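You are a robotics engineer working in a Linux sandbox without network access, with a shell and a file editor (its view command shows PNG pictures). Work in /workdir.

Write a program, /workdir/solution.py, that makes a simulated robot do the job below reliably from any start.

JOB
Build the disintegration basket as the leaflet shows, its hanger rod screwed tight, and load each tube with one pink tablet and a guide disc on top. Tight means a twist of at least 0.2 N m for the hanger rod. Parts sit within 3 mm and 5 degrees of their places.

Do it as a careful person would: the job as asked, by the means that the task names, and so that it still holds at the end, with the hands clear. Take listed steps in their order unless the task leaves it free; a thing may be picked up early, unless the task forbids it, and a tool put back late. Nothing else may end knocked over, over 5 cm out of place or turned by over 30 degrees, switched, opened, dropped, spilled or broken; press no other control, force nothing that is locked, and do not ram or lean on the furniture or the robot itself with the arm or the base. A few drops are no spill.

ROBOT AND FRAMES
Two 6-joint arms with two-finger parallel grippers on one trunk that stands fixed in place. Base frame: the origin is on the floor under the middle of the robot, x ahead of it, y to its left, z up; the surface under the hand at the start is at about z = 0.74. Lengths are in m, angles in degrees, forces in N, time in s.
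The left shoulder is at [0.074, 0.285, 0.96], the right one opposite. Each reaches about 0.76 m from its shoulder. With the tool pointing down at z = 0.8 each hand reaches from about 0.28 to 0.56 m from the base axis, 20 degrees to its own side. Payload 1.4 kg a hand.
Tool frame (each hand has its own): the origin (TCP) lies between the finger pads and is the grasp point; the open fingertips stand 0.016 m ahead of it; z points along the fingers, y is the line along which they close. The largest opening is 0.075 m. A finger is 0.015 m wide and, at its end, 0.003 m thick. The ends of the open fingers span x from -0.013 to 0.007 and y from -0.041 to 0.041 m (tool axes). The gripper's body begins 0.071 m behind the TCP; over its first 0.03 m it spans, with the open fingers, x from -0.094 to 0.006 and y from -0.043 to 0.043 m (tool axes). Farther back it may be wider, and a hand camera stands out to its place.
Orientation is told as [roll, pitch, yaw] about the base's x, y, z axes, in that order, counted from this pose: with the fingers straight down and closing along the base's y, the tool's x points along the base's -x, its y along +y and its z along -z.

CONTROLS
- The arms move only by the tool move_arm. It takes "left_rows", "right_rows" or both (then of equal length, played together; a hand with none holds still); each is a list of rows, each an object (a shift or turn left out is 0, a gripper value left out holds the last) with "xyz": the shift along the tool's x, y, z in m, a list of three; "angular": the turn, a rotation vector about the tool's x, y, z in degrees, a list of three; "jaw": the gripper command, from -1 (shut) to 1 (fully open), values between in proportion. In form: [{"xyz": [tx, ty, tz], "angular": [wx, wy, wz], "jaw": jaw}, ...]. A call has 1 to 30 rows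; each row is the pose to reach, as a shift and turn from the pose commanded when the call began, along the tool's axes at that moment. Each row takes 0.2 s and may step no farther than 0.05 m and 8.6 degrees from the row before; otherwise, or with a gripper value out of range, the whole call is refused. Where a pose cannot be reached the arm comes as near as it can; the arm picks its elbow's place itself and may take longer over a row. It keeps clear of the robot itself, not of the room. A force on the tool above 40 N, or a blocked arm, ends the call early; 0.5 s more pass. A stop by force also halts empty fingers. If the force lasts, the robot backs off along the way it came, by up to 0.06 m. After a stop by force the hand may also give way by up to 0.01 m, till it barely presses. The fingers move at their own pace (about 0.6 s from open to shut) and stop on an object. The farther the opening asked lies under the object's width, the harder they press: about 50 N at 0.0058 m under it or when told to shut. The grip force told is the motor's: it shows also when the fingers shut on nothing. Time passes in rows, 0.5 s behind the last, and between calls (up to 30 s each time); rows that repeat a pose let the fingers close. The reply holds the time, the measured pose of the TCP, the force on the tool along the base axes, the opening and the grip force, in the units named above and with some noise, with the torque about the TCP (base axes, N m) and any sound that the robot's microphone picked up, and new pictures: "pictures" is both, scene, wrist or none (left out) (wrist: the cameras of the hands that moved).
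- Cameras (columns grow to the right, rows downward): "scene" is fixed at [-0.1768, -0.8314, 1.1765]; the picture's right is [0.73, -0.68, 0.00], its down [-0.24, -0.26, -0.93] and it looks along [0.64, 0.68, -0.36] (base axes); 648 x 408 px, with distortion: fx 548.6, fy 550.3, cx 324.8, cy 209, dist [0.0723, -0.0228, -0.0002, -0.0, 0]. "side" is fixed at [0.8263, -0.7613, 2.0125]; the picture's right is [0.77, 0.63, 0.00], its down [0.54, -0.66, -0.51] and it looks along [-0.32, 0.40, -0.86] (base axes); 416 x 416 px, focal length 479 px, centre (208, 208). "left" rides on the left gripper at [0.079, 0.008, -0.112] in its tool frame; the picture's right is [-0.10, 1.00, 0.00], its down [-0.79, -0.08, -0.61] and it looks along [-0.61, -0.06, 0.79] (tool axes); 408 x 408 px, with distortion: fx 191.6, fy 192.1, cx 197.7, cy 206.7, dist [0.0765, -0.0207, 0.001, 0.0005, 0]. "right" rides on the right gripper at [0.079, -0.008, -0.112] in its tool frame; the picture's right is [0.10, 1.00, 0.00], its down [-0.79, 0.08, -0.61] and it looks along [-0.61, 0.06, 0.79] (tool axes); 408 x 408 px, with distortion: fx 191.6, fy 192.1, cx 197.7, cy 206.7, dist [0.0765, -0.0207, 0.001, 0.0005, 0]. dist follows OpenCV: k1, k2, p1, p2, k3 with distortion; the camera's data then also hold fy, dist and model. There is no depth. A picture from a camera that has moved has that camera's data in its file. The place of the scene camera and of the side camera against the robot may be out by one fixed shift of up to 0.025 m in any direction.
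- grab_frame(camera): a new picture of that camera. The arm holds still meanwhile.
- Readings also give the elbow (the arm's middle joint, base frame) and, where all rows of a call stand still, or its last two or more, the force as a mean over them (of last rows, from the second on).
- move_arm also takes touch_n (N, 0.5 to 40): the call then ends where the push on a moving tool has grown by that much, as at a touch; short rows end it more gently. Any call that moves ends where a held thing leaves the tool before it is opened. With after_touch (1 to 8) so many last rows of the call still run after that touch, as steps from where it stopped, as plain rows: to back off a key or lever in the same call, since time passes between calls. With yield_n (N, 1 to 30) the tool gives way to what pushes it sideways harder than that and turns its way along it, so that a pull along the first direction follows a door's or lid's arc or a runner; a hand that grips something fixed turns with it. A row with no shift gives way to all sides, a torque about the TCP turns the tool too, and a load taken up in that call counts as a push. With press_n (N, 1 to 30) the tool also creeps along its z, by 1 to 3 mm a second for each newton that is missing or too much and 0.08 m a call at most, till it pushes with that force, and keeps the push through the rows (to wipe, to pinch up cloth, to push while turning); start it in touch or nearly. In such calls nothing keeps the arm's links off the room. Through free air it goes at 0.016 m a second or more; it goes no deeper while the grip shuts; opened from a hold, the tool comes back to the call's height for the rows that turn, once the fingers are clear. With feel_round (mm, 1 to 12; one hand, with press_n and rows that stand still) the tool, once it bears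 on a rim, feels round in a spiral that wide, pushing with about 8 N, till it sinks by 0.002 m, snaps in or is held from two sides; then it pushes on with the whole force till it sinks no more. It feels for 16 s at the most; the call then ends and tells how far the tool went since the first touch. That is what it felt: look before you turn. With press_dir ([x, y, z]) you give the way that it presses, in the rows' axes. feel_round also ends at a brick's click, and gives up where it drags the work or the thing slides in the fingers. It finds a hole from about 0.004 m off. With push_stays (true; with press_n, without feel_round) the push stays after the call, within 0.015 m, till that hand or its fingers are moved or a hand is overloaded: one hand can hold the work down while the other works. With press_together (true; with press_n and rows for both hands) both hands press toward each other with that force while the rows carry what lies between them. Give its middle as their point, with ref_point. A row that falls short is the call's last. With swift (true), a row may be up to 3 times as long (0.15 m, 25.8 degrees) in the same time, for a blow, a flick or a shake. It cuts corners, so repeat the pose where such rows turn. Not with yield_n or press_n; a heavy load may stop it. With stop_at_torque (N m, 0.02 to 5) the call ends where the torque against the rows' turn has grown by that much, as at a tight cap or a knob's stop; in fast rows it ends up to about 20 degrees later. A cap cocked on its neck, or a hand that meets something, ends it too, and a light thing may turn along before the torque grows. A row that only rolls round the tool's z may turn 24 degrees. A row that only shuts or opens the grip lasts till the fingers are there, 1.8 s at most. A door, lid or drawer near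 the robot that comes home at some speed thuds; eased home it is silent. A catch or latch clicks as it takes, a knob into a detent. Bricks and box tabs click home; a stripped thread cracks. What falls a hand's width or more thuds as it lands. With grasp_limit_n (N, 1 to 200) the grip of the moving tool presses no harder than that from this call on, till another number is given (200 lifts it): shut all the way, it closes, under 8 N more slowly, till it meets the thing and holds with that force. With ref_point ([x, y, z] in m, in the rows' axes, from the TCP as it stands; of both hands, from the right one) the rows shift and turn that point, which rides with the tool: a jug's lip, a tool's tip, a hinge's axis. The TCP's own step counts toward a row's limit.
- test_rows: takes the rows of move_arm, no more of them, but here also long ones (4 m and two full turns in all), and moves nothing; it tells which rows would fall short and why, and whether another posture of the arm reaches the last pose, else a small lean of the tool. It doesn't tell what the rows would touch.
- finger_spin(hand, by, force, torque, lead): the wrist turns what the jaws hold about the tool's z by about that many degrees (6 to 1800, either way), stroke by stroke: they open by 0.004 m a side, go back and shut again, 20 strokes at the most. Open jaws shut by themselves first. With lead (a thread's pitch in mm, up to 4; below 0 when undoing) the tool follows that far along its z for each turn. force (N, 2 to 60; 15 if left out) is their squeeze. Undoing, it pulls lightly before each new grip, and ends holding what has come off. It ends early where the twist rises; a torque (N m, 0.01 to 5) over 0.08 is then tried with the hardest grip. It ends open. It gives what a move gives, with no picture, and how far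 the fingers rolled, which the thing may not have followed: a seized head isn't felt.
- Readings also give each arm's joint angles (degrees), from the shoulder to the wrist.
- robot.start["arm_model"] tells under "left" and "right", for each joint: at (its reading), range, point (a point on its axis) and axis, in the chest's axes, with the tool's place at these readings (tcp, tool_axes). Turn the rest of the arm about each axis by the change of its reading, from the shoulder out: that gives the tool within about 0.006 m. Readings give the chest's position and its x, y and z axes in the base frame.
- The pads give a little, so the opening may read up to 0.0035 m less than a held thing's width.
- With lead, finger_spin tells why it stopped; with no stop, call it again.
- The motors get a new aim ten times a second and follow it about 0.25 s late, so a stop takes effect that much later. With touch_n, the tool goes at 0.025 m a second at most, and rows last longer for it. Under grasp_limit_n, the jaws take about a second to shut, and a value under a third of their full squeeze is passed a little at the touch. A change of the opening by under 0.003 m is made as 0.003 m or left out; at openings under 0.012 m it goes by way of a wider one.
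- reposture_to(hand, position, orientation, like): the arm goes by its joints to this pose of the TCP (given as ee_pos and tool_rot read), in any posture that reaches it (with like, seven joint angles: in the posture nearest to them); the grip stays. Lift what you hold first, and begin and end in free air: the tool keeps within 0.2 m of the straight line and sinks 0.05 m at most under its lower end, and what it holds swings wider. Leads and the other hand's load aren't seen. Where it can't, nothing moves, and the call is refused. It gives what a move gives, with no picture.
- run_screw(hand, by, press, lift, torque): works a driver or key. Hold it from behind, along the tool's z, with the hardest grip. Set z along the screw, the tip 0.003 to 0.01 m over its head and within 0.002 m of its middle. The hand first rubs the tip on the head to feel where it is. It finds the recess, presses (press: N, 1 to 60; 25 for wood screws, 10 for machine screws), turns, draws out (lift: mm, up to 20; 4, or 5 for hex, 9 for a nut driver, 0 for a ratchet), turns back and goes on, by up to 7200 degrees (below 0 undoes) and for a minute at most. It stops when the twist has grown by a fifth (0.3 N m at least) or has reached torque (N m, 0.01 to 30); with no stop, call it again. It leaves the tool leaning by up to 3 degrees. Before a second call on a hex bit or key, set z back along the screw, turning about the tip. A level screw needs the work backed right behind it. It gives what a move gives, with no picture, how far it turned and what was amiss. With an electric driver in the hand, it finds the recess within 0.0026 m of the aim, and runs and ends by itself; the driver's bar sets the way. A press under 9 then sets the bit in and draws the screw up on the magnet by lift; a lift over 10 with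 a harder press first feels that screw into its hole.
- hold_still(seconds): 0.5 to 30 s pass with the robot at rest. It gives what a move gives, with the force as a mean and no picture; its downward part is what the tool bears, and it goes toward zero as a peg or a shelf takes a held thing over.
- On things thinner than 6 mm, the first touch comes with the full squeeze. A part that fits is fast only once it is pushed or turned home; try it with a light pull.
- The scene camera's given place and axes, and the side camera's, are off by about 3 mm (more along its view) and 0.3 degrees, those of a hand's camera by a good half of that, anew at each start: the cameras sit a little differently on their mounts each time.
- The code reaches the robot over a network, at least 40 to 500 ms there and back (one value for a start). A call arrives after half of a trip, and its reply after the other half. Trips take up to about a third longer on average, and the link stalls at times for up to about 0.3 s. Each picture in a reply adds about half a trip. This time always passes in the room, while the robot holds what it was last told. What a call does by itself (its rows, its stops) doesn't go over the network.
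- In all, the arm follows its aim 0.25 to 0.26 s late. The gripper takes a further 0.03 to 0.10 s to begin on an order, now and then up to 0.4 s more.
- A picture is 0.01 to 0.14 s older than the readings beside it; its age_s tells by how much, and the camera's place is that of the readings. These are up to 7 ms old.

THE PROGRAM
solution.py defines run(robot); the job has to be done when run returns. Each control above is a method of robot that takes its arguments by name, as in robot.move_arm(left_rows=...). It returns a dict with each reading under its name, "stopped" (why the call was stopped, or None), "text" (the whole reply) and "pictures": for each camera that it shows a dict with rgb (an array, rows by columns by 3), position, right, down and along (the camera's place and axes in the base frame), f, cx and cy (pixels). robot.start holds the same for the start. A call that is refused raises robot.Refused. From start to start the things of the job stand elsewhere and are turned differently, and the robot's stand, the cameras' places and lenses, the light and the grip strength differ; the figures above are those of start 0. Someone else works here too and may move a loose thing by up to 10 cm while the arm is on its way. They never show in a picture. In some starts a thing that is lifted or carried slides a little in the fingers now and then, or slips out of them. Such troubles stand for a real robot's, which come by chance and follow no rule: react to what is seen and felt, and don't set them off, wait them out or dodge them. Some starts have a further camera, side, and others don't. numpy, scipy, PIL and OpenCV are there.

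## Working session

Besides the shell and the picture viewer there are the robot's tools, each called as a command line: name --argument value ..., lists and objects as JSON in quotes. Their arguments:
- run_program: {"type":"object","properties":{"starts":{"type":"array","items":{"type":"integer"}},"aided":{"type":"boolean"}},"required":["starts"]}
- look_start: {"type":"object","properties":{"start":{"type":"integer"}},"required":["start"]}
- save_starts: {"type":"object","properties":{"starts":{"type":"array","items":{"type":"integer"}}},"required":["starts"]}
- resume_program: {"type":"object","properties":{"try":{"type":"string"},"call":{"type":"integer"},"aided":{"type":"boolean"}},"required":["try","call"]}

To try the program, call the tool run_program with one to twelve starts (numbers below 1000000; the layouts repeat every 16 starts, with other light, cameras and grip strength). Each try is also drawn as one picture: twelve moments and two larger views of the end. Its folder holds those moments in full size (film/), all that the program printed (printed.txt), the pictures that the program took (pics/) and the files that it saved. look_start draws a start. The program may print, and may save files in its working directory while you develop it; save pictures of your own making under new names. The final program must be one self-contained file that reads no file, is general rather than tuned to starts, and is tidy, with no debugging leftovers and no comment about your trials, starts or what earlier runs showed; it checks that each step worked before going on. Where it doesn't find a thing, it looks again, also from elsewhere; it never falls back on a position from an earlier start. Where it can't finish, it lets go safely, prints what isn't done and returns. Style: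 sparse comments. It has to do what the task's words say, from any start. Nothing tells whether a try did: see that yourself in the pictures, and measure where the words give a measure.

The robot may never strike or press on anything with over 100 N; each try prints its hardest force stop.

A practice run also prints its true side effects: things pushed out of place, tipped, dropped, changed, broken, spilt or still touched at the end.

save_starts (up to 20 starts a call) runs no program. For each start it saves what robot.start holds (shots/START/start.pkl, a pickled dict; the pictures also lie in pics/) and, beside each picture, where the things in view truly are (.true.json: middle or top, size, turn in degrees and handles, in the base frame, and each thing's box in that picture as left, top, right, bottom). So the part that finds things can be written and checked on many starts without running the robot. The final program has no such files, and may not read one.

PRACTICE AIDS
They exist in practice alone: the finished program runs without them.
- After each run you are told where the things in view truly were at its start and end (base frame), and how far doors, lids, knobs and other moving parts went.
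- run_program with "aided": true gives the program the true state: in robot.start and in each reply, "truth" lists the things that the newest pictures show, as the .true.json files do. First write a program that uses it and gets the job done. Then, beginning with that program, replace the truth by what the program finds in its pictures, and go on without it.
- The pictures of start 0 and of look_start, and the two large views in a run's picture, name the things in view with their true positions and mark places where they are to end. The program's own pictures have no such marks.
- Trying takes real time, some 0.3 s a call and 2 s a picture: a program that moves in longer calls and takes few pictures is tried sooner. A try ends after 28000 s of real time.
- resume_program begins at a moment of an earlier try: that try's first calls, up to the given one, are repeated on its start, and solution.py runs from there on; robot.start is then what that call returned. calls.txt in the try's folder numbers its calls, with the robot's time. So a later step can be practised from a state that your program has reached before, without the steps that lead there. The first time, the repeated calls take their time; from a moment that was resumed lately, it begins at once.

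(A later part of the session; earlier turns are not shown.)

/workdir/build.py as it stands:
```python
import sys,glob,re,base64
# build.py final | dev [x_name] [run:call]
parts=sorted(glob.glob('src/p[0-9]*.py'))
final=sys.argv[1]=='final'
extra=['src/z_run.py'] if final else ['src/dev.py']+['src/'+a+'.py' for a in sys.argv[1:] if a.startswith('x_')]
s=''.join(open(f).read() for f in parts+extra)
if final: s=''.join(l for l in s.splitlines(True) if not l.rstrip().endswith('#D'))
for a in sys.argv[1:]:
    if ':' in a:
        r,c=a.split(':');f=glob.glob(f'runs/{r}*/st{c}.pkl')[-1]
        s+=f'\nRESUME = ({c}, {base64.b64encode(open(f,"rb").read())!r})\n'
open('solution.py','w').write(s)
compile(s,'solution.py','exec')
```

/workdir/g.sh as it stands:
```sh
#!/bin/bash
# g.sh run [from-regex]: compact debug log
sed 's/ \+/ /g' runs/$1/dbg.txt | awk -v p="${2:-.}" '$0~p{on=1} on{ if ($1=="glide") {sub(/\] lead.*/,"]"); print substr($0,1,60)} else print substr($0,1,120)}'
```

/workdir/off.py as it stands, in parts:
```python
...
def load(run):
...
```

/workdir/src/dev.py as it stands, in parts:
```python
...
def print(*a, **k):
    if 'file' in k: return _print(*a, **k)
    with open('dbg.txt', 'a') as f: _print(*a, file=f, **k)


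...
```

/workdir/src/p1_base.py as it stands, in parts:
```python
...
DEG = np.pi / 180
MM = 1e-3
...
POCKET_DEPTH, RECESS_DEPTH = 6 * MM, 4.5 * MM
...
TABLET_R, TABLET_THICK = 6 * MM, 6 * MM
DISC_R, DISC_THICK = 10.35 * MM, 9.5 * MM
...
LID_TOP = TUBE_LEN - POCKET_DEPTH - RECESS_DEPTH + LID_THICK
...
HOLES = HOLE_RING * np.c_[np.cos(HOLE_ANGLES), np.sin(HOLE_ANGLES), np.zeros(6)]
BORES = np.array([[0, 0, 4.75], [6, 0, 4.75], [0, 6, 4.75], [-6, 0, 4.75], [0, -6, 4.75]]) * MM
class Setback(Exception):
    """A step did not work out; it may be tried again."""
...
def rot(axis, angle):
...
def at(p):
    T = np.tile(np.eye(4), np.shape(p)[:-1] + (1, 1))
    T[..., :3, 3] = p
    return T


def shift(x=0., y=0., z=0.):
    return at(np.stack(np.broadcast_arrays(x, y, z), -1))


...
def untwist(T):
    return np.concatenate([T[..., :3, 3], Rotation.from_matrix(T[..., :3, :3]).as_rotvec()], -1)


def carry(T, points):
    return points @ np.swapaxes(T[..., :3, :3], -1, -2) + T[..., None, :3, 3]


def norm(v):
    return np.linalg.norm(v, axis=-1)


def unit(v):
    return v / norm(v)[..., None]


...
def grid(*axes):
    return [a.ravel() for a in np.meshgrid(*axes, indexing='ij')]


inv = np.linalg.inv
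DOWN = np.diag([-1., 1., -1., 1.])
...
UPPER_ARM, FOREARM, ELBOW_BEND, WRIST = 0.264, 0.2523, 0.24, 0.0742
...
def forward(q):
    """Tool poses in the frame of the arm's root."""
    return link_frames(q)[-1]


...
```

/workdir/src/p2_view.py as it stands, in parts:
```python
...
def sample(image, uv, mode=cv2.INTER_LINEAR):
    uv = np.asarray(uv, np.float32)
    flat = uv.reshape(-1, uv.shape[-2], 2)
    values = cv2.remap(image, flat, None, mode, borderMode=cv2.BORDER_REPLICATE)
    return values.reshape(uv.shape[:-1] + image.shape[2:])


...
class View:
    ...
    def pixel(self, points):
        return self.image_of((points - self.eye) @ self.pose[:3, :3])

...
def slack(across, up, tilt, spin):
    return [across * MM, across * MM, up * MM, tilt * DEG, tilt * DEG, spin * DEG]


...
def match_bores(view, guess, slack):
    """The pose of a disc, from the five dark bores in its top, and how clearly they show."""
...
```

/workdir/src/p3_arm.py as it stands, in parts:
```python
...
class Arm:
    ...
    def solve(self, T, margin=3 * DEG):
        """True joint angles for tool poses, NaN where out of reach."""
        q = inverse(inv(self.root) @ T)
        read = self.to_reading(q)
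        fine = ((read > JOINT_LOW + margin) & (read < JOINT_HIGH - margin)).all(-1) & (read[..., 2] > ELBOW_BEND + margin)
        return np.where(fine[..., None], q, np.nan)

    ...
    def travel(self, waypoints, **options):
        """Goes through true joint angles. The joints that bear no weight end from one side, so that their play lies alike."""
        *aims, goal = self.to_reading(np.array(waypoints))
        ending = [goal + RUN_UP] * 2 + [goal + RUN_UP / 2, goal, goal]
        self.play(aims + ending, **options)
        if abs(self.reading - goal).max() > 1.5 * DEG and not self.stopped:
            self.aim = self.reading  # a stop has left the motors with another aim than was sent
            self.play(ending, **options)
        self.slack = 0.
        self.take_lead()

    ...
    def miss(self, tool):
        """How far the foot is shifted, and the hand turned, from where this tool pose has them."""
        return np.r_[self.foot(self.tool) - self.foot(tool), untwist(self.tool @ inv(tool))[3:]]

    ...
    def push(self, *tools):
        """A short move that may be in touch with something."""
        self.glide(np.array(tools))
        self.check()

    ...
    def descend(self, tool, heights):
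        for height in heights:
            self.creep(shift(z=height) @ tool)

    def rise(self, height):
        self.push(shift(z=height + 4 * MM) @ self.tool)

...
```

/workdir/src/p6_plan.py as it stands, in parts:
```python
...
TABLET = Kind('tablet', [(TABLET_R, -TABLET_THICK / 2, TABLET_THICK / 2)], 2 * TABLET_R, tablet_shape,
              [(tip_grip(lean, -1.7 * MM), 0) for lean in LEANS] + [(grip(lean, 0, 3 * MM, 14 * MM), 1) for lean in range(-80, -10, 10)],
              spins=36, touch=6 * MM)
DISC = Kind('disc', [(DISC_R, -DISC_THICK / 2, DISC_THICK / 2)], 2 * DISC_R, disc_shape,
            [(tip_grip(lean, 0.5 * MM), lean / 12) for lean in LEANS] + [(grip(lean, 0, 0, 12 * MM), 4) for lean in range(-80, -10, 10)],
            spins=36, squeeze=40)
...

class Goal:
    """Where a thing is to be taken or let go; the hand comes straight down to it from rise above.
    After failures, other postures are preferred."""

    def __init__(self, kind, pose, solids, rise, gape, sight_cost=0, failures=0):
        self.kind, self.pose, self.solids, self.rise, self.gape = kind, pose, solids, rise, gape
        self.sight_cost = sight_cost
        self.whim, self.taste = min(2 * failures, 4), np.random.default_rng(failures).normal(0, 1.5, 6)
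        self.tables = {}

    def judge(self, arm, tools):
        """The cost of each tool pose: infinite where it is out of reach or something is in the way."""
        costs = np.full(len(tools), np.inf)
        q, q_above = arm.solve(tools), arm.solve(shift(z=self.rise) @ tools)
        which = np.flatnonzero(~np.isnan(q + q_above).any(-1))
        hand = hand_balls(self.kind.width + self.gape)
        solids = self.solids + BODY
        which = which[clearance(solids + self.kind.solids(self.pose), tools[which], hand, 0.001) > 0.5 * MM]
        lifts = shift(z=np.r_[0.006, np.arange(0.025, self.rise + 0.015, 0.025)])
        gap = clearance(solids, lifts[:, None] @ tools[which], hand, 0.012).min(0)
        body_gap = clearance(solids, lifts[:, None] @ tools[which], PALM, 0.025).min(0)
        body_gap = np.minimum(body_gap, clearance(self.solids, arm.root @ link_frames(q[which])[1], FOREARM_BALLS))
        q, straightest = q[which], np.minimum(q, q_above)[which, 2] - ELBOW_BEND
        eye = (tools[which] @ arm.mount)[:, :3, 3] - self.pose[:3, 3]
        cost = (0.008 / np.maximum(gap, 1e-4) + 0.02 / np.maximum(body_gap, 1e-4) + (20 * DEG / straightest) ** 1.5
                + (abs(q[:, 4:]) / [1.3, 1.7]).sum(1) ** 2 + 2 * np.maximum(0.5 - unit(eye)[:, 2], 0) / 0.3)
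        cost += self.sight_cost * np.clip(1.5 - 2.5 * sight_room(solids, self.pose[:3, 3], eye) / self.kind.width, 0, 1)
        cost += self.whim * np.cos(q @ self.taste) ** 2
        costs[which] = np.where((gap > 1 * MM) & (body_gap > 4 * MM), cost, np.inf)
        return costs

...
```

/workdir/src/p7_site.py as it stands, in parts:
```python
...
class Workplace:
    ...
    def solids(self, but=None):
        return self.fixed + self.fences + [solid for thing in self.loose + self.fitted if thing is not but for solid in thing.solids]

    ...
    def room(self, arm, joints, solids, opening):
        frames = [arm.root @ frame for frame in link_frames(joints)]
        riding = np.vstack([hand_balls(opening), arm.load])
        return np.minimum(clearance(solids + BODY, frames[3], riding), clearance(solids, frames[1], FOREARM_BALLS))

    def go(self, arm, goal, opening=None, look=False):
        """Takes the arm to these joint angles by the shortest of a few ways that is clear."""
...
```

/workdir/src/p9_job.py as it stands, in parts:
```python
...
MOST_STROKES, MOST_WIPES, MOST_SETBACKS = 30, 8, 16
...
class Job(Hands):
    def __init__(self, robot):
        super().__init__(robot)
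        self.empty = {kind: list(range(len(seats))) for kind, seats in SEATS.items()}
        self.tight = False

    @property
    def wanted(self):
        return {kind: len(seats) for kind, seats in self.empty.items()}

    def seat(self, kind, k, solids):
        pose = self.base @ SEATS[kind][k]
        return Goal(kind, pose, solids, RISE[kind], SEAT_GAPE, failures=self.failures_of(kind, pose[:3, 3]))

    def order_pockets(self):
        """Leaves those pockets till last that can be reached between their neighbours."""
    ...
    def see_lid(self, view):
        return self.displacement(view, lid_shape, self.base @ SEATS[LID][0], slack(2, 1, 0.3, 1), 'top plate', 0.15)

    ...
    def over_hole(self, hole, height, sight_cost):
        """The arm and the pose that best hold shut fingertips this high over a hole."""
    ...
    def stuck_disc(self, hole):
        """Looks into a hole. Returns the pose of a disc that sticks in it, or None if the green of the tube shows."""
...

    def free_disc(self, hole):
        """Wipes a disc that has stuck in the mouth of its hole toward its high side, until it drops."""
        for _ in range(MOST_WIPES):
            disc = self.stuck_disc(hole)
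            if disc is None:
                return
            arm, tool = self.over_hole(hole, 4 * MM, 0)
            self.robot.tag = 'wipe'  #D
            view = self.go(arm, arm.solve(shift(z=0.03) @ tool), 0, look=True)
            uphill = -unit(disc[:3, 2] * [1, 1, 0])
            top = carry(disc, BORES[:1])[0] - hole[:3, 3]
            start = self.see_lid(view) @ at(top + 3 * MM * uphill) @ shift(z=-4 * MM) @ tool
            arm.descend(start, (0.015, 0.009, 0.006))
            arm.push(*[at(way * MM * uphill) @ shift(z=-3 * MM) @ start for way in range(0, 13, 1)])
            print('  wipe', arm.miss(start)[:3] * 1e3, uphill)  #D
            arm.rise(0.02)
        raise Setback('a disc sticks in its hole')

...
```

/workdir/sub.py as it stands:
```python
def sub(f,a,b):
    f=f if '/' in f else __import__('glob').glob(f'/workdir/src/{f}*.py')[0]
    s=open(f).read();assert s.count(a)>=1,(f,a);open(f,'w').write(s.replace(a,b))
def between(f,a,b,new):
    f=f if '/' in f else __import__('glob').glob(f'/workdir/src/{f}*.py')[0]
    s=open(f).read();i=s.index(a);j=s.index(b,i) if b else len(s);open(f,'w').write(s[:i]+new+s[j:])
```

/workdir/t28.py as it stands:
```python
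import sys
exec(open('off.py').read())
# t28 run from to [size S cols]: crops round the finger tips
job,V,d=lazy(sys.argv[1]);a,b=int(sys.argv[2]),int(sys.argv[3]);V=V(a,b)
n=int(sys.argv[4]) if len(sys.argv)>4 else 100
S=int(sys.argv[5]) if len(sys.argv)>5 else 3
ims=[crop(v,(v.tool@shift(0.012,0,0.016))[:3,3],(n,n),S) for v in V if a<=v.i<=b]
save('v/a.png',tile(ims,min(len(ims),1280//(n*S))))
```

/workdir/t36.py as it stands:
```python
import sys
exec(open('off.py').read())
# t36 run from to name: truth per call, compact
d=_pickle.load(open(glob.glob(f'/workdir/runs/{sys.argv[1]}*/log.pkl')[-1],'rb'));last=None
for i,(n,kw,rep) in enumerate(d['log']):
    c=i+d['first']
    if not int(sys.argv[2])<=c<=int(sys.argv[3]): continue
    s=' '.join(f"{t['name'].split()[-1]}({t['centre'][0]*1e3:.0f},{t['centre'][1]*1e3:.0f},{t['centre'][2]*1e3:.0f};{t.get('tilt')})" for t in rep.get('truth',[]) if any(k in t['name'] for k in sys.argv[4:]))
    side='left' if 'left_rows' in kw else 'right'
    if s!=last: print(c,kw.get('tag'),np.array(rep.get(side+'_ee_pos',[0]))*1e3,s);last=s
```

```bash
cd /workdir && cat > e.py <<'EOF'
from sub import *
sub('p3',"""        if abs(self.reading - goal).max() > 1.5 * DEG and not self.stopped:
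""","""        miss = untwist(inv(forward(goal)) @ forward(self.reading))
        if (norm(miss[:3]) > 12 * MM or norm(miss[3:]) > 2.5 * DEG) and not self.stopped:
""")
between('p9',"    def free_disc(self, hole):","    @property\n    def kind",'''    def wipe(self, hole, disc):
        """Strokes a disc that has stuck in the mouth of its hole toward its high side, so that it drops."""
        arm, tool = self.over_hole(hole, 4 * MM, 0)
        self.robot.tag = 'wipe'  #D
        view = self.go(arm, arm.solve(shift(z=0.03) @ tool), 0, look=True)
        uphill = -unit(disc[:3, 2] * [1, 1, 0])
        top = carry(disc, BORES[:1])[0] - hole[:3, 3]
        start = self.see_lid(view) @ at(top + 3 * MM * uphill) @ shift(z=-4 * MM) @ tool
        arm.descend(start, (0.015, 0.009, 0.006))
        arm.push(*[at(way * MM * uphill) @ shift(z=-3 * MM) @ start for way in range(0, 13, 1)])
        print('  wipe', arm.miss(start)[:3] * 1e3, uphill)  #D
        arm.rise(0.02)

    def look_down(self, hole):
        """Takes a camera straight over a tube. Returns the kind of part that lies uppermost at its bottom, if any."""
        random = np.random.default_rng(len(self.failures))
        height, spin, aside, nod = random.uniform([0.09, -np.pi, -0.5, -0.6], [0.2, np.pi, 0.5, -0.3], (8000, 4)).T
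        cameras = hole @ shift(z=height) @ rot(X, np.pi) @ rot(Z, spin) @ rot(Y, aside) @ rot(X, nod)
        options = []
        for arm in self.arms:
            joints = arm.solve(cameras @ inv(arm.mount), 5 * DEG)
            costs = norm(joints - arm.joints) + 10 * height + stretch_cost(joints) + 3 * (arm is not self.active)
            best = np.argsort(costs)[:min(400, np.isfinite(costs).sum())]
            gaps = np.maximum(self.room(arm, joints[best], self.solids(), 0), 1e-4)
            options += [(costs[k] + 0.1 / gap, arm, joints[k]) for k, gap in zip(best, gaps) if gap > 0.015]
        if not options:
            raise Setback('a tube cannot be looked into')
        _, arm, joints = min(options, key=lambda option: option[0])
        self.robot.tag = 'down'  #D
        view = self.go(arm, joints, 0, look=True)
        tablet_top = self.see_lid(view) @ hole @ shift(z=TABLET_THICK - POCKET_DEPTH - LID_TOP)
        u, v = grid(*[np.arange(-10, 11) * MM] * 2)
        bottom = carry(tablet_top, np.c_[u, v, 0 * u][np.hypot(u, v) <= 10 * MM])
        pink = np.quantile(sample(view.pink / (view.grey + 0.05), view.pixel(bottom)), 0.88)
        clearness = match_bores(view, tablet_top @ shift(z=DISC_THICK / 2), np.diag(slack(1, 2, 3, 0.01)))[1]
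        print('  DOWN', round(pink, 2), round(clearness, 2), (view.eye - hole[:3, 3]) * 1e3, [(t['name'][-6:], t['centre'][2]) for t in arm.reply.get('truth', []) if t['name'][-4:] in ('disc', 'blet') and norm(t['centre'][:2] - hole[:2, 3]) < 0.018])  #D
        return TABLET if pink > 0.25 else DISC if clearness > 0.2 else None

    def holds(self, kind, k):
        """Whether a tube holds its tablet, or its disc; a disc that sticks in the mouth is freed."""
        hole = self.base @ shift(z=LID_TOP) @ at(HOLES[k])
        for _ in range(MOST_WIPES):
            uppermost = self.look_down(hole)
            if uppermost or kind is TABLET:
                return uppermost is kind
            disc = self.stuck_disc(hole)
            if disc is None:
                return True
            self.wipe(hole, disc)
        raise Setback('a disc sticks in its hole')

''')
sub('p6',"""        q, straightest = q[which], np.minimum(q, q_above)[which, 2] - ELBOW_BEND
""","""        q, stretch = q[which], np.maximum(stretch_cost(q), stretch_cost(q_above))[which]
""")
sub('p6',"(20 * DEG / straightest) ** 1.5","stretch")
sub('p6',"""class Goal:
""",'''def stretch_cost(q):
    """High where the elbow is nearly straight, and the arm follows its aim badly."""
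    return (20 * DEG / (q[..., 2] - ELBOW_BEND)) ** 1.5


class Goal:
''')
EOF
python3 e.py && python3 build.py dev && ./g.sh 030_start54 "DUMP 8[0-9][0-9]" | sed -n 1,140p
```

```text
DUMP 871
 go right 3 -0.0016 [ 237. -400. 1000.] [-30. -5. 105. 81. 0. 0.]
 go left 2 -0.002 [527. 54. 890.] [-27. 49. 57. 49. 2. 3.]
 top plate 0.8 161 [ 0.06 0.57 -0.7 ] [-0.04 0.06 -0.63]
 hole 0.131 0.13 45 [ 1.84 0.42 -1.16] [(0.771, 0)]
DUMP 874
DISC 4 [ 502. -143.74 758.85] ('left', 8.8, True, 35, 35) call 874
 go left 3 -0.002 [ 499. -140. 812.] [-44. 72. 34. 39. 4. 4.]
 sight disc 0.96 27 [-1.17 0.71 -0.18]
 glide [ 0.23 -0.92 2.16 -0.03 -0.19 0.11]
 glide [ 0.54 -0.84 3.79 -0.22 -0.43 0.15]
 glide [-0.37 0.1 2.92 -0.29 -0.49 0.11]
 glide [-0.19 -0.03 -1.04 -0.3 -0.49 0.14]
 glide [ 1.31 -1.63 4.89 -0.56 -0.79 -0.07]
 top -0.7128534509945443
 glide [-2.05 1.59 -6.69 0.22 -0.01 -0.09]
 sight disc 0.93 26 [-0.01 0.48 -0.29]
 glide [-0.42 -0.21 1.23 -0.2 -0.53 -0.08]
 glide [ 0.36 -1.1 4.44 -0.44 -0.71 -0.18]
 glide [-0.43 -0.06 -3.19 0.34 0.08 -0.18]
 glide [-0.71 1.26 -3.86 0.42 0.14 -0.08]
 glide [ 0.85 -0.5 3.82 0.26 0.02 -0.08]
 glide [-0.37 0.96 -1.87 0.42 0.14 -0.06]
 glide [ 0.74 -0.34 1.54 0.18 -0.04 -0.04]
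 tips 6.6069814210253055 [ 0.74 -0.34 1.54]
 width 0.019 35.4
 glide [-1.05 0.39 -8.15 0.51 0.48 -0.03]
 go left 2 -0.0016 [525. 24. 908.] [-30. 41. 70. 34. 0. -0.]
 load 0.11 [-0.92 0.6 -0.02] [ 0.19 0.58 -0.13]
 top plate 0.78 156 [-0.34 0.68 -0.34] [-0.12 -0.05 -0.72]
 glide [-0.63 -1.2 0.96 -0.01 0.12 0.39]
 glide [ 0.96 -2.04 6.17 -0.33 -0.5 0.28]
 glide [-0.68 -0.12 3.2 -0.32 -0.5 0.2 ]
 glide [ 0.68 -0.28 -1.37 -0.21 -0.33 0.31]
 glide [-0.6 0.78 -3.12 -0.11 -0.04 0.15]
 glide [-0.83 0.93 -0.63 -0.05 0.04 0.17]
 glide [ 0.48 0.53 0.62 -0.15 -0.25 0.3 ]
 glide [ 0.41 0.62 0.43 -0.16 -0.25 0.33]
 glide [ 0.49 -0.26 -0.37 -0.21 -0.33 0.21]
 top plate 0.85 157 [ 0.24 0.24 -1.28] [ 0.04 0.12 -0.56]
 glide [ 0.41 -0.37 2.43 -0.48 -0.67 0.05]
 touch [ 0.41 -0.37 0.43]
 glide [ 1.41 -0.6 2.82 -0.3 -0.68 0.17]
 stir1 [ 0.03 0.21 -0.18]
 glide [ 1.87 -1.09 5.69 -0.52 -1.01 0.06]
 stir2 [ 0.49 -0.28 -0.81]
 glide [ -1.45 1.6 -10.85 0.41 0.32 0.23]
 top plate 0.88 161 [ 0.44 0.43 -0.64] [ 0.01 0.06 -0.41]
 glide [ 0.02 -0.26 1.15 -0.19 -0.67 -0.07]
 top plate 0.85 158 [-0.01 -0.16 -1.06] [ 0.07 0.15 -0.52]
 glide [-0.29 0.94 0.97 0.07 -0.14 0.15]
 touch [-0.29 0.94 -1.03]
 glide [ 0.73 0.06 1.87 0. -0.09 0.16]
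 stir1 [-0.65 0.86 -1.13]
 glide [ 0.48 -0.32 4.25 -0.29 -0.37 0.03]
 stir2 [-0.91 0.48 -2.25]
 glide [ -2.22 1.45 -11.84 0.5 0.74 0.01]
 top plate 0.86 158 [ 0.03 -0.11 -0.82] [-0.03 0.18 -0.61]
 glide [-0.02 -0.04 1.18 -0.14 -0.32 0.21]
 top plate 0.84 157 [ 0.03 0.05 -1.03] [-0.02 0.15 -0.42]
 glide [ 0.13 -0.32 1.24 -0.09 -0.21 0.01]
 touch [ 0.13 -0.32 -0.76]
 glide [ 0.71 -0.87 1.82 -0.11 -0.08 0.06]
 stir1 [-0.67 -0.06 -1.18]
 glide [ 1.2 -1.16 4.6 -0.33 -0.41 0.11]
 stir2 [-0.18 -0.36 -1.9 ]
 glide [ -1.94 1.53 -11.04 0.49 0.74 0.23]
SETBACK the disc does not go in call 927
DUMP 927
 glide [ -0.94 0.32 -10.67 0.33 0.49 -0.01]
 go left 4 -0.002 [318. 102. 805.] [-37. 10. 145. -10. 2. 3.]
 load 0.18 [-0.13 -0.08 -0. ] [ 0.01 -3.03 -0.08]
 glide [-1.23 -1.05 0.34 0.39 0.24 0.18]
 glide [-0.41 -1.03 1.12 0.38 0.12 0.31]
 glide [-0.31 -0.18 -0.21 0.53 0.14 0.08]
 glide [ 0.3 -0.02 0.58 0.53 0.14 0.18]
 load 0.21 [-0.28 -0.02 0.42] [ 0.14 -0.64 -0.1 ]
 glide [ 1.23 0.33 1.72 0.32 -0.13 0.33]
 glide [-0.85 1.24 -4.1 0.57 0.22 0.05]
 go left 2 -0.002 [312. 343. 980.] [ 9. 8. 97. 76. 0. 0.]
 go left 2 -0.005 [304. 222. 980.] [-17. 8. 97. 76. 1. 0.]
 go left 2 -0.002 [231. 108. 980.] [-47. 7. 97. 76. 1. 1.]
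 go left 2 -0.002 [335. -40. 980.] [-50. 36. 58. 72. 1. 0.]
 go left 2 -0.005 [423. 57. 980.] [-33. 36. 58. 72. 1. 0.]
 go left 2 -0.005 [480. 182. 980.] [-15. 36. 58. 72. 1. 0.]
 go left 2 -0.005 [495. 334. 980.] [ 5. 36. 58. 72. 0. 0.]
 go left 2 -0.005 [ 229. 400. 1000.] [ 30. -5. 106. 80. -0. -0.]
 go right 2 -0.005 [ 321. -342. 980.] [-9. 8. 97. 76. -0. -0.]
 go right 2 -0.005 [ 312. -221. 980.] [17. 7. 97. 76. -0. -0.]
 go right 2 -0.002 [ 240. -108. 980.] [47. 7. 97. 76. -1. -0.]
 go right 2 -0.002 [344. 40. 980.] [50. 36. 57. 73. -1. -0.]
 go right 2 -0.005 [431. -57. 980.] [33. 36. 57. 73. -1. -0.]
 go right 2 -0.005 [ 488. -182. 980.] [15. 36. 57. 73. -0. -0.]
 go right 2 -0.005 [ 503. -334. 980.] [-5. 36. 57. 73. -0. -0.]
disc [(0.98, 323, 100, 743), (0.95, 499, -190, 757)]
DISC 4 [323.16 100.09 744.93] ('left', 5.9, True, 25, 25) call 952
 go right 2 -0.005 [ 237. -400. 1000.] [-30. -5. 105. 81. 0. 0.]
 go left 2 -0.005 [321. 102. 798.] [-36. 17. 133. 6. 2. 3.]
 sight disc 1.0 28 [-0.82 0.17 -0.19]
 glide [-0.91 -2.44 0.31 0.19 0.2 0.06]
 glide [1.01 0.5 0.41 0.41 0.16 0.15]
 glide [ 0.84 1.09 -0.98 0.34 -0.04 0.27]
 glide [-1.86 0.47 -4.09 0.54 0.31 0.16]
 glide [ 1.71 -1.69 3.75 0.47 -0.16 0.13]
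 top -1.84773794320976
 glide [-3.27 1.73 -1.37 0.81 0.33 -0.06]
 sight disc 1.0 28 [-0.29 0.17 -0.2 ]
 glide [ 0.2 0.04 4.06 0.34 -0.04 0.09]
 glide [ 0.37 0.08 0.04 0.35 -0.03 0.13]
 glide [ 0.6 -0.03 -0.28 0.35 -0.02 0.15]
 tips 3.575178254334367 [ 0.6 -0.03 -0.28]
 width 0.0192 34.9
 glide [-1.73 1.91 -4.88 0.72 0.5 -0.08]
 go left 4 -0.002 [526. 24. 907.] [-30. 55. 43. 58. 0. -0.]
 load 0.28 [-0.44 0.57 0.1 ] [-0.16 0.36 0.07]
 top plate 0.69 144 [-0.16 0.14 -0.66] [-0.17 0.01 -0.51]
 glide [ 0.54 -0.12 -0.56 0.72 0.05 0.32]
 glide [-2.64 -0.64 -6.39 0.25 0.48 -0.05]
 glide [-1.71 -1.29 -0.46 0.15 0.32 -0.14]
 glide [ 0.71 -0.36 4.02 -0.07 -0.01 -0.18]
 glide [-0.13 0.34 -0.01 0.04 0.15 -0.18]
 top plate 0.79 150 [-0.53 -0.44 -0.82] [-0.09 0.02 -0.51]
 glide [-0.26 1.28 -1.25 0.07 0.31 -0.18]
 glide [ 1.34 0.22 3.11 -0.16 -0.02 -0.13]
 glide [ 1.2 0.36 1.09 -0.1 0.06 -0.1 ]
 glide [ 0.79 0.13 0.19 -0.1 0.06 -0.09]
 glide [-1.07 0.2 -2.94 0.01 0.23 -0.18]
 glide [-0.62 -0.07 -0.55 0.01 0.23 -0.14]
 glide [ 0.42 -0.81 2.67 -0.1 0.06 -0.2 ]
 glide [-1.26 0.3 -2.54 0.01 0.23 -0.19]
 top plate 0.77 146 [ 0.1 0.67 -0.53] [-0.23 -0.03 -0.51]
 glide [ 0.04 -0.56 2.65 0.04 0.12 -0.18]
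 glide [ 0.21 -0.3 -0.03 0.06 -0.02 -0.19]
 top plate 0.77 150 [-0.31 -0.19 -0.58] [-0.03 -0.07 -0.44]
 glide [ 1.15 0.23 0.77 -0.2 -0.06 -0.17]
 glide [ 0.4 0.38 -1.97 -0.16 0.16 -0.23]
 top plate 0.79 152 [-0.09 0.04 -0.92] [-0.01 -0.04 -0.36]
 glide [-0.74 0.73 -0.3 -0.18 0.13 -0.26]
 touch [-0.74 0.73 -2.3 ]
 glide [ 0.75 0.02 1.27 -0.28 -0.17 -0.09]
```

```bash
cd /workdir && python3 t36.py 030_start54 874 1000 disc | cut -c1-200 | head -40; python3 t28.py 030_start54 874 926 70 4; ./g.sh 030_start54 "DUMP 9[7-9][0-9]" | grep -v "glide\| go " | sed -n 1,70p
```

```text
874 check [525.2  56.9 885.9] disc(473,55,771;0) disc(501,-142,759;0) disc(498,-188,759;0) disc(500,9,771;0) disc(473,23,771;0) disc(527,55,771;0)
894 at [ 501.  -135.   777.8] disc(473,55,771;0) disc(503,-142,759;0) disc(498,-188,759;0) disc(500,9,771;0) disc(473,23,771;0) disc(527,55,771;0)
895 at [ 500.8 -133.5  810. ] disc(473,55,771;0) disc(502,-141,790;1) disc(498,-188,759;0) disc(500,9,771;0) disc(473,23,771;0) disc(527,55,771;0)
896 gate [522.7  29.1 905.6] disc(473,55,771;0) disc(527,23,889;1) disc(498,-188,759;0) disc(500,9,771;0) disc(473,23,771;0) disc(527,55,771;0)
897 low [523.5  28.1 886.6] disc(473,55,771;0) disc(527,22,871;0) disc(498,-188,759;0) disc(500,9,771;0) disc(473,23,771;0) disc(527,55,771;0)
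898 low [525.7  28.6 880.7] disc(473,55,771;0) disc(529,21,866;1) disc(498,-188,759;0) disc(500,9,771;0) disc(473,23,771;0) disc(527,55,771;0)
899 low [524.4  31.  872.7] disc(473,55,771;0) disc(528,23,857;1) disc(498,-188,759;0) disc(500,9,771;0) disc(473,23,771;0) disc(527,55,771;0)
900 low [525.8  30.7 864.2] disc(473,55,771;0) disc(529,23,849;1) disc(498,-188,759;0) disc(500,9,771;0) disc(473,23,771;0) disc(527,55,771;0)
901 low [524.6  31.7 862.5] disc(473,55,771;0) disc(528,24,847;1) disc(498,-188,759;0) disc(500,9,771;0) disc(473,23,771;0) disc(527,55,771;0)
902 low [524.3  31.7 865. ] disc(473,55,771;0) disc(528,25,849;1) disc(498,-188,759;0) disc(500,9,771;0) disc(473,23,771;0) disc(527,55,771;0)
903 low [525.2  30.8 866.2] disc(473,55,771;0) disc(529,24,851;1) disc(498,-188,759;0) disc(500,9,771;0) disc(473,23,771;0) disc(527,55,771;0)
905 low [524.2  28.3 865.2] disc(473,55,771;0) disc(529,23,850;1) disc(498,-188,759;0) disc(500,9,771;0) disc(473,23,771;0) disc(527,55,771;0)
907 low [524.7  27.8 860.9] disc(473,55,771;0) disc(529,22,846;1) disc(498,-188,759;0) disc(500,9,771;0) disc(473,23,771;0) disc(527,55,771;0)
908 low [524.3  28.3 860.3] disc(473,55,771;0) disc(529,23,845;1) disc(498,-188,759;0) disc(500,9,771;0) disc(473,23,771;0) disc(527,55,771;0)
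909 low [524.7  27.9 859.6] disc(473,55,771;1) disc(529,22,845;2) disc(498,-188,759;0) disc(500,9,771;1) disc(473,23,771;1) disc(527,55,771;1)
911 in [523.3  29.4 864.8] disc(473,55,771;0) disc(528,24,849;2) disc(498,-188,759;0) disc(500,9,771;0) disc(473,23,771;0) disc(527,55,771;0)
913 low [525.2  29.3 866.3] disc(473,55,771;0) disc(529,23,851;2) disc(498,-188,759;0) disc(500,9,771;0) disc(473,23,771;0) disc(527,55,771;0)
915 low [524.3  29.2 859.8] disc(473,55,771;0) disc(528,23,844;1) disc(498,-188,759;0) disc(500,9,771;0) disc(473,23,771;0) disc(527,55,771;0)
916 low [524.1  29.4 859.7] disc(473,55,771;0) disc(528,23,844;2) disc(498,-188,759;0) disc(500,9,771;0) disc(473,23,771;0) disc(527,55,771;0)
917 low [523.6  28.8 858.5] disc(473,55,771;1) disc(528,23,844;2) disc(498,-188,759;0) disc(500,9,771;1) disc(473,23,771;1) disc(527,55,771;0)
919 in [521.6  30.2 862.8] disc(473,55,771;0) disc(526,25,847;1) disc(498,-188,759;0) disc(500,9,771;0) disc(473,23,771;0) disc(527,55,771;0)
921 low [524.6  28.5 866.2] disc(473,55,771;0) disc(529,22,851;2) disc(498,-188,759;0) disc(500,9,771;0) disc(473,23,771;0) disc(527,55,771;0)
923 low [524.9  28.5 860.1] disc(473,55,771;0) disc(529,22,845;3) disc(498,-188,759;0) disc(500,9,771;0) disc(473,23,771;0) disc(527,55,771;0)
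924 low [524.1  28.7 859.7] disc(473,55,771;0) disc(529,23,844;3) disc(498,-188,759;0) disc(500,9,771;0) disc(473,23,771;0) disc(527,55,771;0)
925 low [524.7  28.8 858.9] disc(473,55,771;1) disc(529,22,844;4) disc(498,-188,759;0) disc(500,9,771;1) disc(474,23,771;1) disc(527,55,771;1)
926 in [0.] disc(473,55,771;1) disc(529,22,844;4) disc(498,-188,759;0) disc(500,9,771;1) disc(474,23,771;1)
927 in [522.4  29.3 864. ] disc(473,55,771;0) disc(527,24,848;3) disc(498,-188,759;0) disc(500,9,771;0) disc(473,23,771;0)
928 in [521.7  30.  887.4] disc(473,55,771;0) disc(526,24,871;2) disc(498,-188,759;0) disc(500,9,771;0) disc(473,23,771;0)
929 gate [316.8 106.1 802.9] disc(473,55,771;0) disc(321,100,789;3) disc(498,-188,759;0) disc(500,9,771;0) disc(473,23,771;0) disc(527,55,771;0)
930 low [317.2 102.6 794. ] disc(473,55,771;0) disc(321,97,779;0) disc(498,-188,759;0) disc(500,9,771;0) disc(473,23,771;0) disc(527,55,771;0)
931 low [318.  102.5 783.8] disc(473,55,771;0) disc(322,97,769;0) disc(498,-188,759;0) disc(500,9,771;0) disc(473,23,771;0) disc(527,55,771;0)
932 low [319.1 104.5 777.5] disc(473,55,771;0) disc(322,98,763;0) disc(498,-188,759;0) disc(500,9,771;0) disc(473,23,771;0) disc(527,55,771;0)
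933 low [319.7 104.6 774.3] disc(473,55,771;0) disc(323,98,760;0) disc(498,-188,759;0) disc(500,9,771;0) disc(473,23,771;0) disc(527,55,771;0)
935 low [317.4 105.5 766.2] disc(473,55,771;0) disc(321,100,751;1) disc(498,-188,759;0) disc(500,9,771;0) disc(473,23,771;0) disc(527,55,771;0)
936 low [317.1 105.6 765.9] disc(473,55,771;0) disc(321,100,745;0) disc(498,-188,759;0) disc(500,9,771;0) disc(473,23,771;0) disc(527,55,771;0)
968 at [320.1 105.8 759.5] disc(473,55,771;0) disc(322,101,745;1) disc(498,-188,759;0) disc(500,9,771;0) disc(473,23,771;0) disc(527,55,771;0)
969 at [318.8 108.4 794.7] disc(473,55,771;0) disc(321,104,780;1) disc(498,-188,759;0) disc(500,9,771;0) disc(473,23,771;0) disc(527,55,771;0)
970 gate [523.6  28.5 911. ] disc(473,55,771;0) disc(526,24,895;1) disc(498,-188,759;0) disc(500,9,771;0) disc(473,23,771;0) disc(527,55,771;0)
971 low [525.3  27.7 886. ] disc(473,55,771;0) disc(528,23,869;1) disc(498,-188,759;0) disc(500,9,771;0) disc(473,23,771;0) disc(527,55,771;0)
972 low [523.1  28.5 869.2] disc(473,55,771;0) disc(525,23,853;0) disc(498,-188,759;0) disc(500,9,771;0) disc(473,23,771;0) disc(527,55,771;0)
DUMP 997
 top plate 0.83 166 [ 0.36 -0.46 -0.98] [ 0.02 0.1 -0.42]
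 hole 0.113 0.08 41 [ 1.81 0.78 -0.62] [(0.771, 0)]
DUMP 998
DISC 0 [ 498.82 -189.76 758.76] ('left', 11.5, True, 45, 45) call 998
 sight disc 1.0 28 [-1.73 1.15 -0.43]
 top -1.728342992233745
 sight disc 0.93 26 [ 0.38 -0.17 0.06]
 tips 4.2034345378837115 [1.67 0.11 0.25]
 width 0.019 34.8
 load 0.03 [ 2.3 0.73 -0.85] [-0.12 5.83 -0.04]
 top plate 0.88 167 [-0.07 -0.04 -0.81] [ 0.12 0.15 -0.33]
 load 0.03 [-0.54 -0.89 -5.7 ] [-0.55 10.12 -0. ]
 top plate 0.53 88 [ 0.01 -0.19 -1.05] [-0.1 0.02 -0.71]
 load 0.02 [ 1.72 0.39 -1. ] [-1.3 11.43 0.63]
 top plate 0.76 128 [ 0.15 -0.27 -1.26] [ 0.03 0.13 -0.55]
 touch [ 1.35 -1.15 0.45]
 stir1 [ 2.84 -2.48 0.21]
 stir2 [ 3.9 -2.9 0.07]
 load 0.13 [-0.65 0.62 0.08] [ 0.23 0.24 -0.23]
 top plate 0.75 132 [ 0.07 -0.24 -1.03] [ 0.02 0.2 -0.41]
 load 0.13 [-0.3 -0.05 0.45] [ 0.21 -0. -0.22]
 top plate 0.53 89 [ 0.17 -0.16 -0.86] [-0.04 0.11 -0.31]
 load 0.14 [ 0.02 -0.04 0.1 ] [ 0.12 0.79 -0.11]
 top plate 0.71 116 [-0.15 -0.83 -1.14] [ 0.06 0.22 -0.7 ]
 touch [ 0.9 -0.53 0.58]
 stir1 [ 1.44 -0.82 0.48]
 stir2 [ 2.45 -1.52 -0.15]
 load 0.09 [-0.31 -0.05 0.49] [-0.24 -0.95 0.22]
 top plate 0.56 98 [-0.33 -1.27 -0.39] [ 0.15 -0.16 -0.87]
 load 0.09 [-0.02 0.01 0.07] [ 0.08 -0.06 -0.08]
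 top plate 0.49 83 [-0.22 0.49 -0.28] [-0.14 -0.14 -0.51]
 load 0.14 [ 0.07 0. -0.17] [ 0.12 -0.04 -0.12]
 top plate 0.63 106 [-0.46 -0.66 -1.1 ] [ 0.1 0.12 -0.57]
 load 0.13 [-0.02 -0.02 -0. ] [ 0.06 -0.16 -0.07]
 top plate 0.48 82 [ 0.04 0.19 -0.6 ] [-0.1 -0.12 -0.46]
 load 0.08 [ 0.17 -0.07 -0.21] [ 0.18 0.62 -0.17]
 top plate 0.73 120 [-0.16 -0.53 -1.38] [ 0.07 0.24 -0.62]
 touch [ 1.9 -1.09 0.74]
 stir1 [ 2.41 -1.55 0.73]
 stir2 [ 2.59 -2.08 0.55]
DUMP 1084
 load 0.1 [-0.22 -0.04 0.03] [-0.04 -1.92 -0.04]
 load 0.08 [ 0.01 -0.08 -0.14] [ 0.08 -1.05 -0.12]
disc [(0.94, 388, 177, 743)]
DISC 0 [388.24 176.84 744.97] ('left', 7.1, True, 20, 20) call 1109
 sight disc 1.0 28 [-1.13 0.32 -0.2 ]
 top -1.4924061067095988
 sight disc 1.0 28 [-0.14 -0.07 -0.15]
 tips 4.2025004361576315 [-0.63 0.78 0.31]
 width 0.0192 35.3
 load 0.07 [-0.5 0.28 0.36] [ 0.41 0.73 -0.15]
 top plate 0.77 144 [ 0.36 -0.03 -0.51] [ 0.19 -0.01 -0.31]
 load 0.1 [-0.38 0.01 0.41] [ 0.29 -0.56 -0.12]
 top plate 0.68 83 [ 0.23 -0.02 -0.97] [ 0. 0.02 -0.41]
 touch [ 0.55 0.73 -1.78]
 stir1 [ 1.57 -0.04 -0.19]
 stir2 [ 0.1 0.72 -5.47]
DUMP 1142
 top plate 0.82 137 [-0.03 0.56 -0.44] [ 0.02 0. -0.46]
 hole 0.172 0.05 10 [ 0.29 0.81 -1.46] [(0.771, 0)]
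DUMP 1145
```

View /workdir/v/a.png

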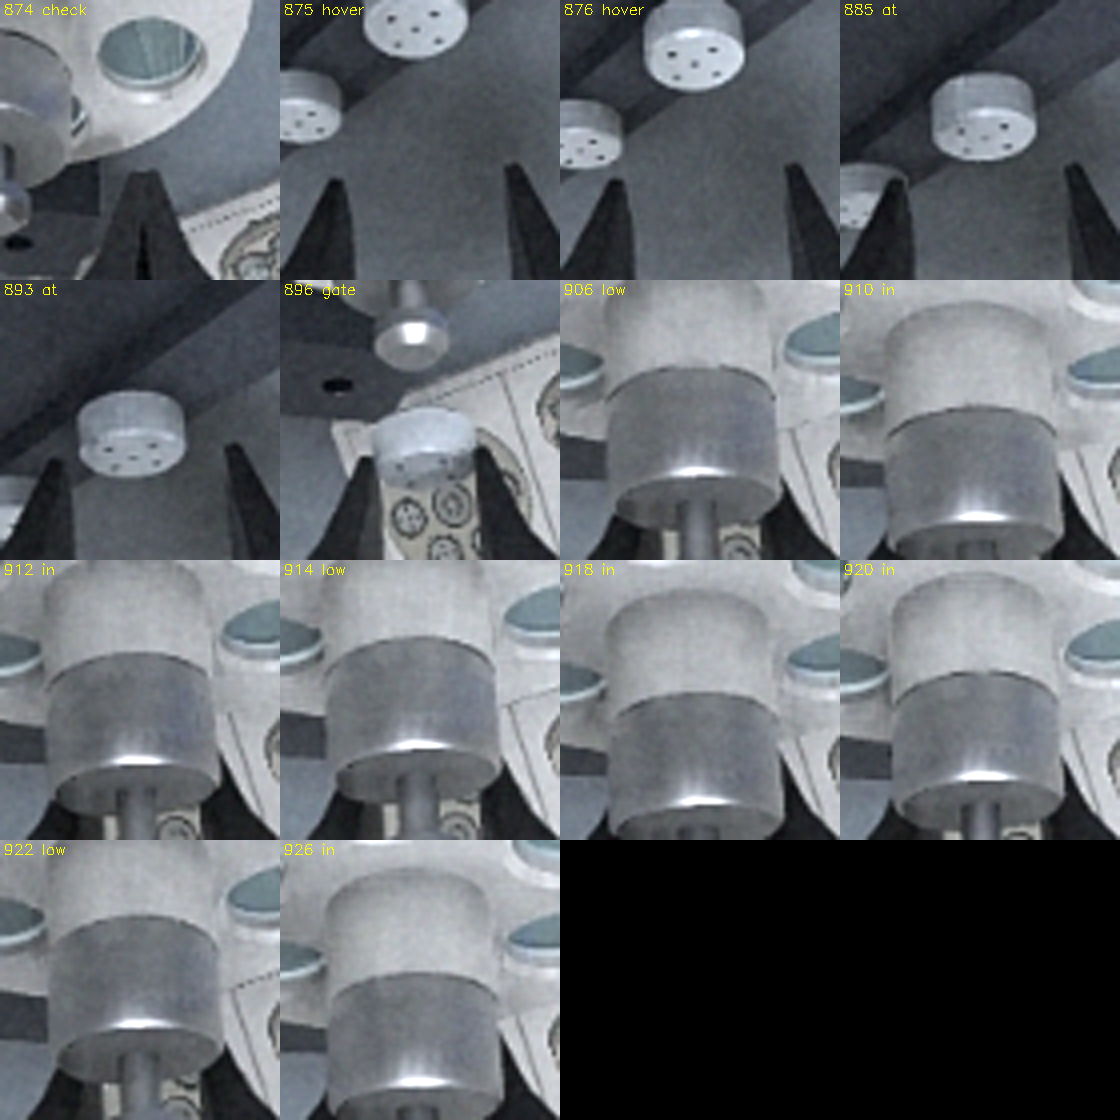

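```bash
cd /workdir && cat > t54.py <<'EOF'
import sys
exec(open('off.py').read())
# t54 run from to kind: truth of the thing nearest the TCP
d=_pickle.load(open(glob.glob(f'/workdir/runs/{sys.argv[1]}*/log.pkl')[-1],'rb'));last=None
for i,(n,kw,rep) in enumerate(d['log']):
    c=i+d['first']
    if not int(sys.argv[2])<=c<=int(sys.argv[3]) or n!='move_arm': continue
    side='left' if 'left_rows' in kw else 'right';p=np.array(rep[side+'_ee_pos'])
    s=''
    for k in sys.argv[4:]:
        T=[t for t in rep.get('truth',[]) if k in t['name']]
        if T:
            t=min(T,key=lambda t:norm(t['centre']-p));s+=f" {k}({t['centre'][0]*1e3:.0f},{t['centre'][1]*1e3:.0f},{t['centre'][2]*1e3:.0f};{t.get('tilt')})"
    print(c,kw.get('tag'),(p*1e3).round(1),np.round(rep[side+'_wrist_force']),round(rep[side+'_width']*1e3,1),s,(rep.get('stopped') or '')[:60])
EOF
python3 t54.py 030_start54 1015 1084 disc plate;  python3 t28.py 030_start54 1010 1084 70 3
```

```text
1015 at [ 498.3 -179.5  777.3] [-10.  11.   3.] 31.0  disc(498,-188,759;0) 
1017 at [ 499.2 -182.3  777.8] [ 2. -2.  0.] 19.0  disc(501,-189,759;0) 
1018 at [ 496.6 -180.3  803.6] [ 1.  0. -1.] 19.0  disc(498,-187,784;1) 
1019 gate [499.7  75.  911.2] [-1.  0.  1.] 19.0  disc(500,68,895;0) 
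1020 low [502.3  72.5 887.3] [-0.  0.  1.] 19.0  disc(502,66,871;1) 
1021 low [502.   74.  875.5] [ 0. -0.  1.] 19.0  disc(501,66,859;1) 
1022 low [502.   74.6 869.7] [-2.  1.  1.] 19.0  disc(501,67,854;1) 
1023 low [502.3  75.3 865.8] [0. 0. 1.] 19.0  disc(501,67,850;1) 
1025 low [504.8  78.2 867.4] [-0. -0.  2.] 19.0  disc(504,70,851;1) 
1026 low [502.1  75.9 865.3] [0. 0. 0.] 19.0  disc(502,69,849;1) 
1027 low [501.9  73.6 866.2] [ 6. -1.  2.] 19.0  disc(501,67,850;0) 
1029 low [503.4  72.2 862.2] [0. 1. 1.] 19.0  disc(503,66,846;1) 
1030 low [504.8  71.  861.9] [-0.  0.  1.] 19.0  disc(505,65,846;1) 
1031 low [505.9  71.  861.7] [0. 0. 2.] 19.0  disc(506,64,846;2) 
1033 in [503.6  70.2 870.1] [ 4. -2.  0.] 19.0  disc(504,62,853;1) 
1035 low [501.7  72.7 865.7] [-0.  1.  1.] 19.0  disc(501,63,849;1) 
1036 low [502.3  74.2 864.7] [-1.  0.  2.] 19.0  disc(502,65,849;1) 
1037 low [500.6  77.1 863.3] [-0.  0.  1.] 19.0  disc(500,67,847;1) 
1038 low [503.9  75.7 867.4] [ 1. -1.  1.] 19.0  disc(504,66,851;1) 
1039 low [501.1  74.9 863.8] [0. 0. 0.] 19.0  disc(501,67,848;1) 
1040 low [502.7  74.5 866.4] [0. 0. 1.] 19.0  disc(503,66,850;1) 
1041 low [499.8  73.6 863.3] [2. 0. 2.] 19.0  disc(500,65,847;1) 
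1042 low [501.8  74.4 866.1] [-0. -1.  1.] 19.0  disc(502,65,850;1) 
1044 low [500.9  76.6 863.7] [ 1. -0. -0.] 19.0  disc(500,67,847;1) 
1045 low [502.9  76.4 867.7] [-1.  1.  0.] 19.0  disc(502,67,852;1) 
1046 low [502.7  75.4 866.3] [-0. -0.  1.] 19.0  disc(503,67,850;1) 
1047 low [502.2  76.3 865.1] [-1. -0. -0.] 19.0  disc(502,67,849;1) 
1049 low [503.   75.6 862.1] [-0. -2.  2.] 19.0  disc(502,65,846;2) 
1050 low [503.4  75.5 861.9] [ 0. -0.  1.] 19.0  disc(503,65,846;3) 
1051 low [504.3  74.9 861.2] [0. 1. 2.] 19.0  disc(504,65,846;3) 
1053 in [501.1  75.7 869. ] [ 0. -1. -1.] 19.0  disc(501,66,853;3) 
1055 low [502.   76.4 868.9] [0. 1. 1.] 19.0  disc(503,68,853;2) 
1056 low [501.   74.2 867.8] [1. 0. 2.] 19.0  disc(502,66,852;2) 
1058 low [499.7  75.1 864.4] [1. 0. 0.] 19.0  disc(500,67,848;2) 
1059 low [502.5  77.6 867.3] [-2. -1.  1.] 19.0  disc(502,68,851;2) 
1060 low [500.1  77.9 864. ] [-4.  0.  0.] 19.0  disc(500,69,848;1) 
1061 low [502.1  77.9 867. ] [ 1. -0.  1.] 19.0  disc(502,68,851;2) 
1063 low [502.8  77.2 867.9] [ 0. -0.  2.] 19.0  disc(503,69,852;1) 
1064 low [501.5  75.  865.2] [-0. -1.  1.] 19.0  disc(502,67,849;2) 
1065 low [499.2  74.2 863.2] [ 2. -0.  0.] 19.0  disc(500,66,847;1) 
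1066 low [500.5  75.3 866.6] [-0.  0.  1.] 19.0  disc(500,66,850;1) 
1067 low [502.   76.1 867. ] [ 1. -0.  1.] 19.0  disc(501,66,851;1) 
1069 low [503.1  77.4 866.9] [-1.  0.  1.] 19.0  disc(503,68,851;2) 
1070 low [500.   76.8 863.7] [2. 0. 1.] 19.0  disc(500,69,847;1) 
1071 low [502.2  75.3 867.7] [1. 1. 0.] 19.0  disc(503,68,852;2) 
1072 low [499.3  75.5 863.7] [1. 0. 1.] 19.0  disc(499,67,848;1) 
1073 low [501.7  74.  868.5] [-0.  0.  1.] 19.0  disc(502,66,853;2) 
1074 low [502.2  76.6 867.6] [ 0. -0.  0.] 19.0  disc(502,67,852;2) 
1075 low [502.4  77.3 865.5] [ 1. -0.  2.] 19.0  disc(502,67,850;2) 
1077 low [501.9  77.3 864.7] [ 0. -0.  1.] 19.0  disc(501,68,849;2) 
1078 low [500.8  75.7 864. ] [-0. -0.  0.] 19.0  disc(501,68,848;2) 
1079 low [501.3  74.1 865. ] [-7.  2. -0.] 19.0  disc(502,65,849;2) 
1080 low [502.6  73.2 862. ] [ 2. -0.  2.] 19.0  disc(503,65,846;3) 
1081 low [503.   72.9 861.9] [1. 0. 2.] 19.0  disc(504,64,846;4) 
1082 low [503.3  72.7 861.7] [-3.  0.  2.] 19.0  disc(504,64,846;4) 
1084 in [501.4  72.5 871.1] [ 0.  0. -1.] 19.0  disc(502,64,855;4) 
```

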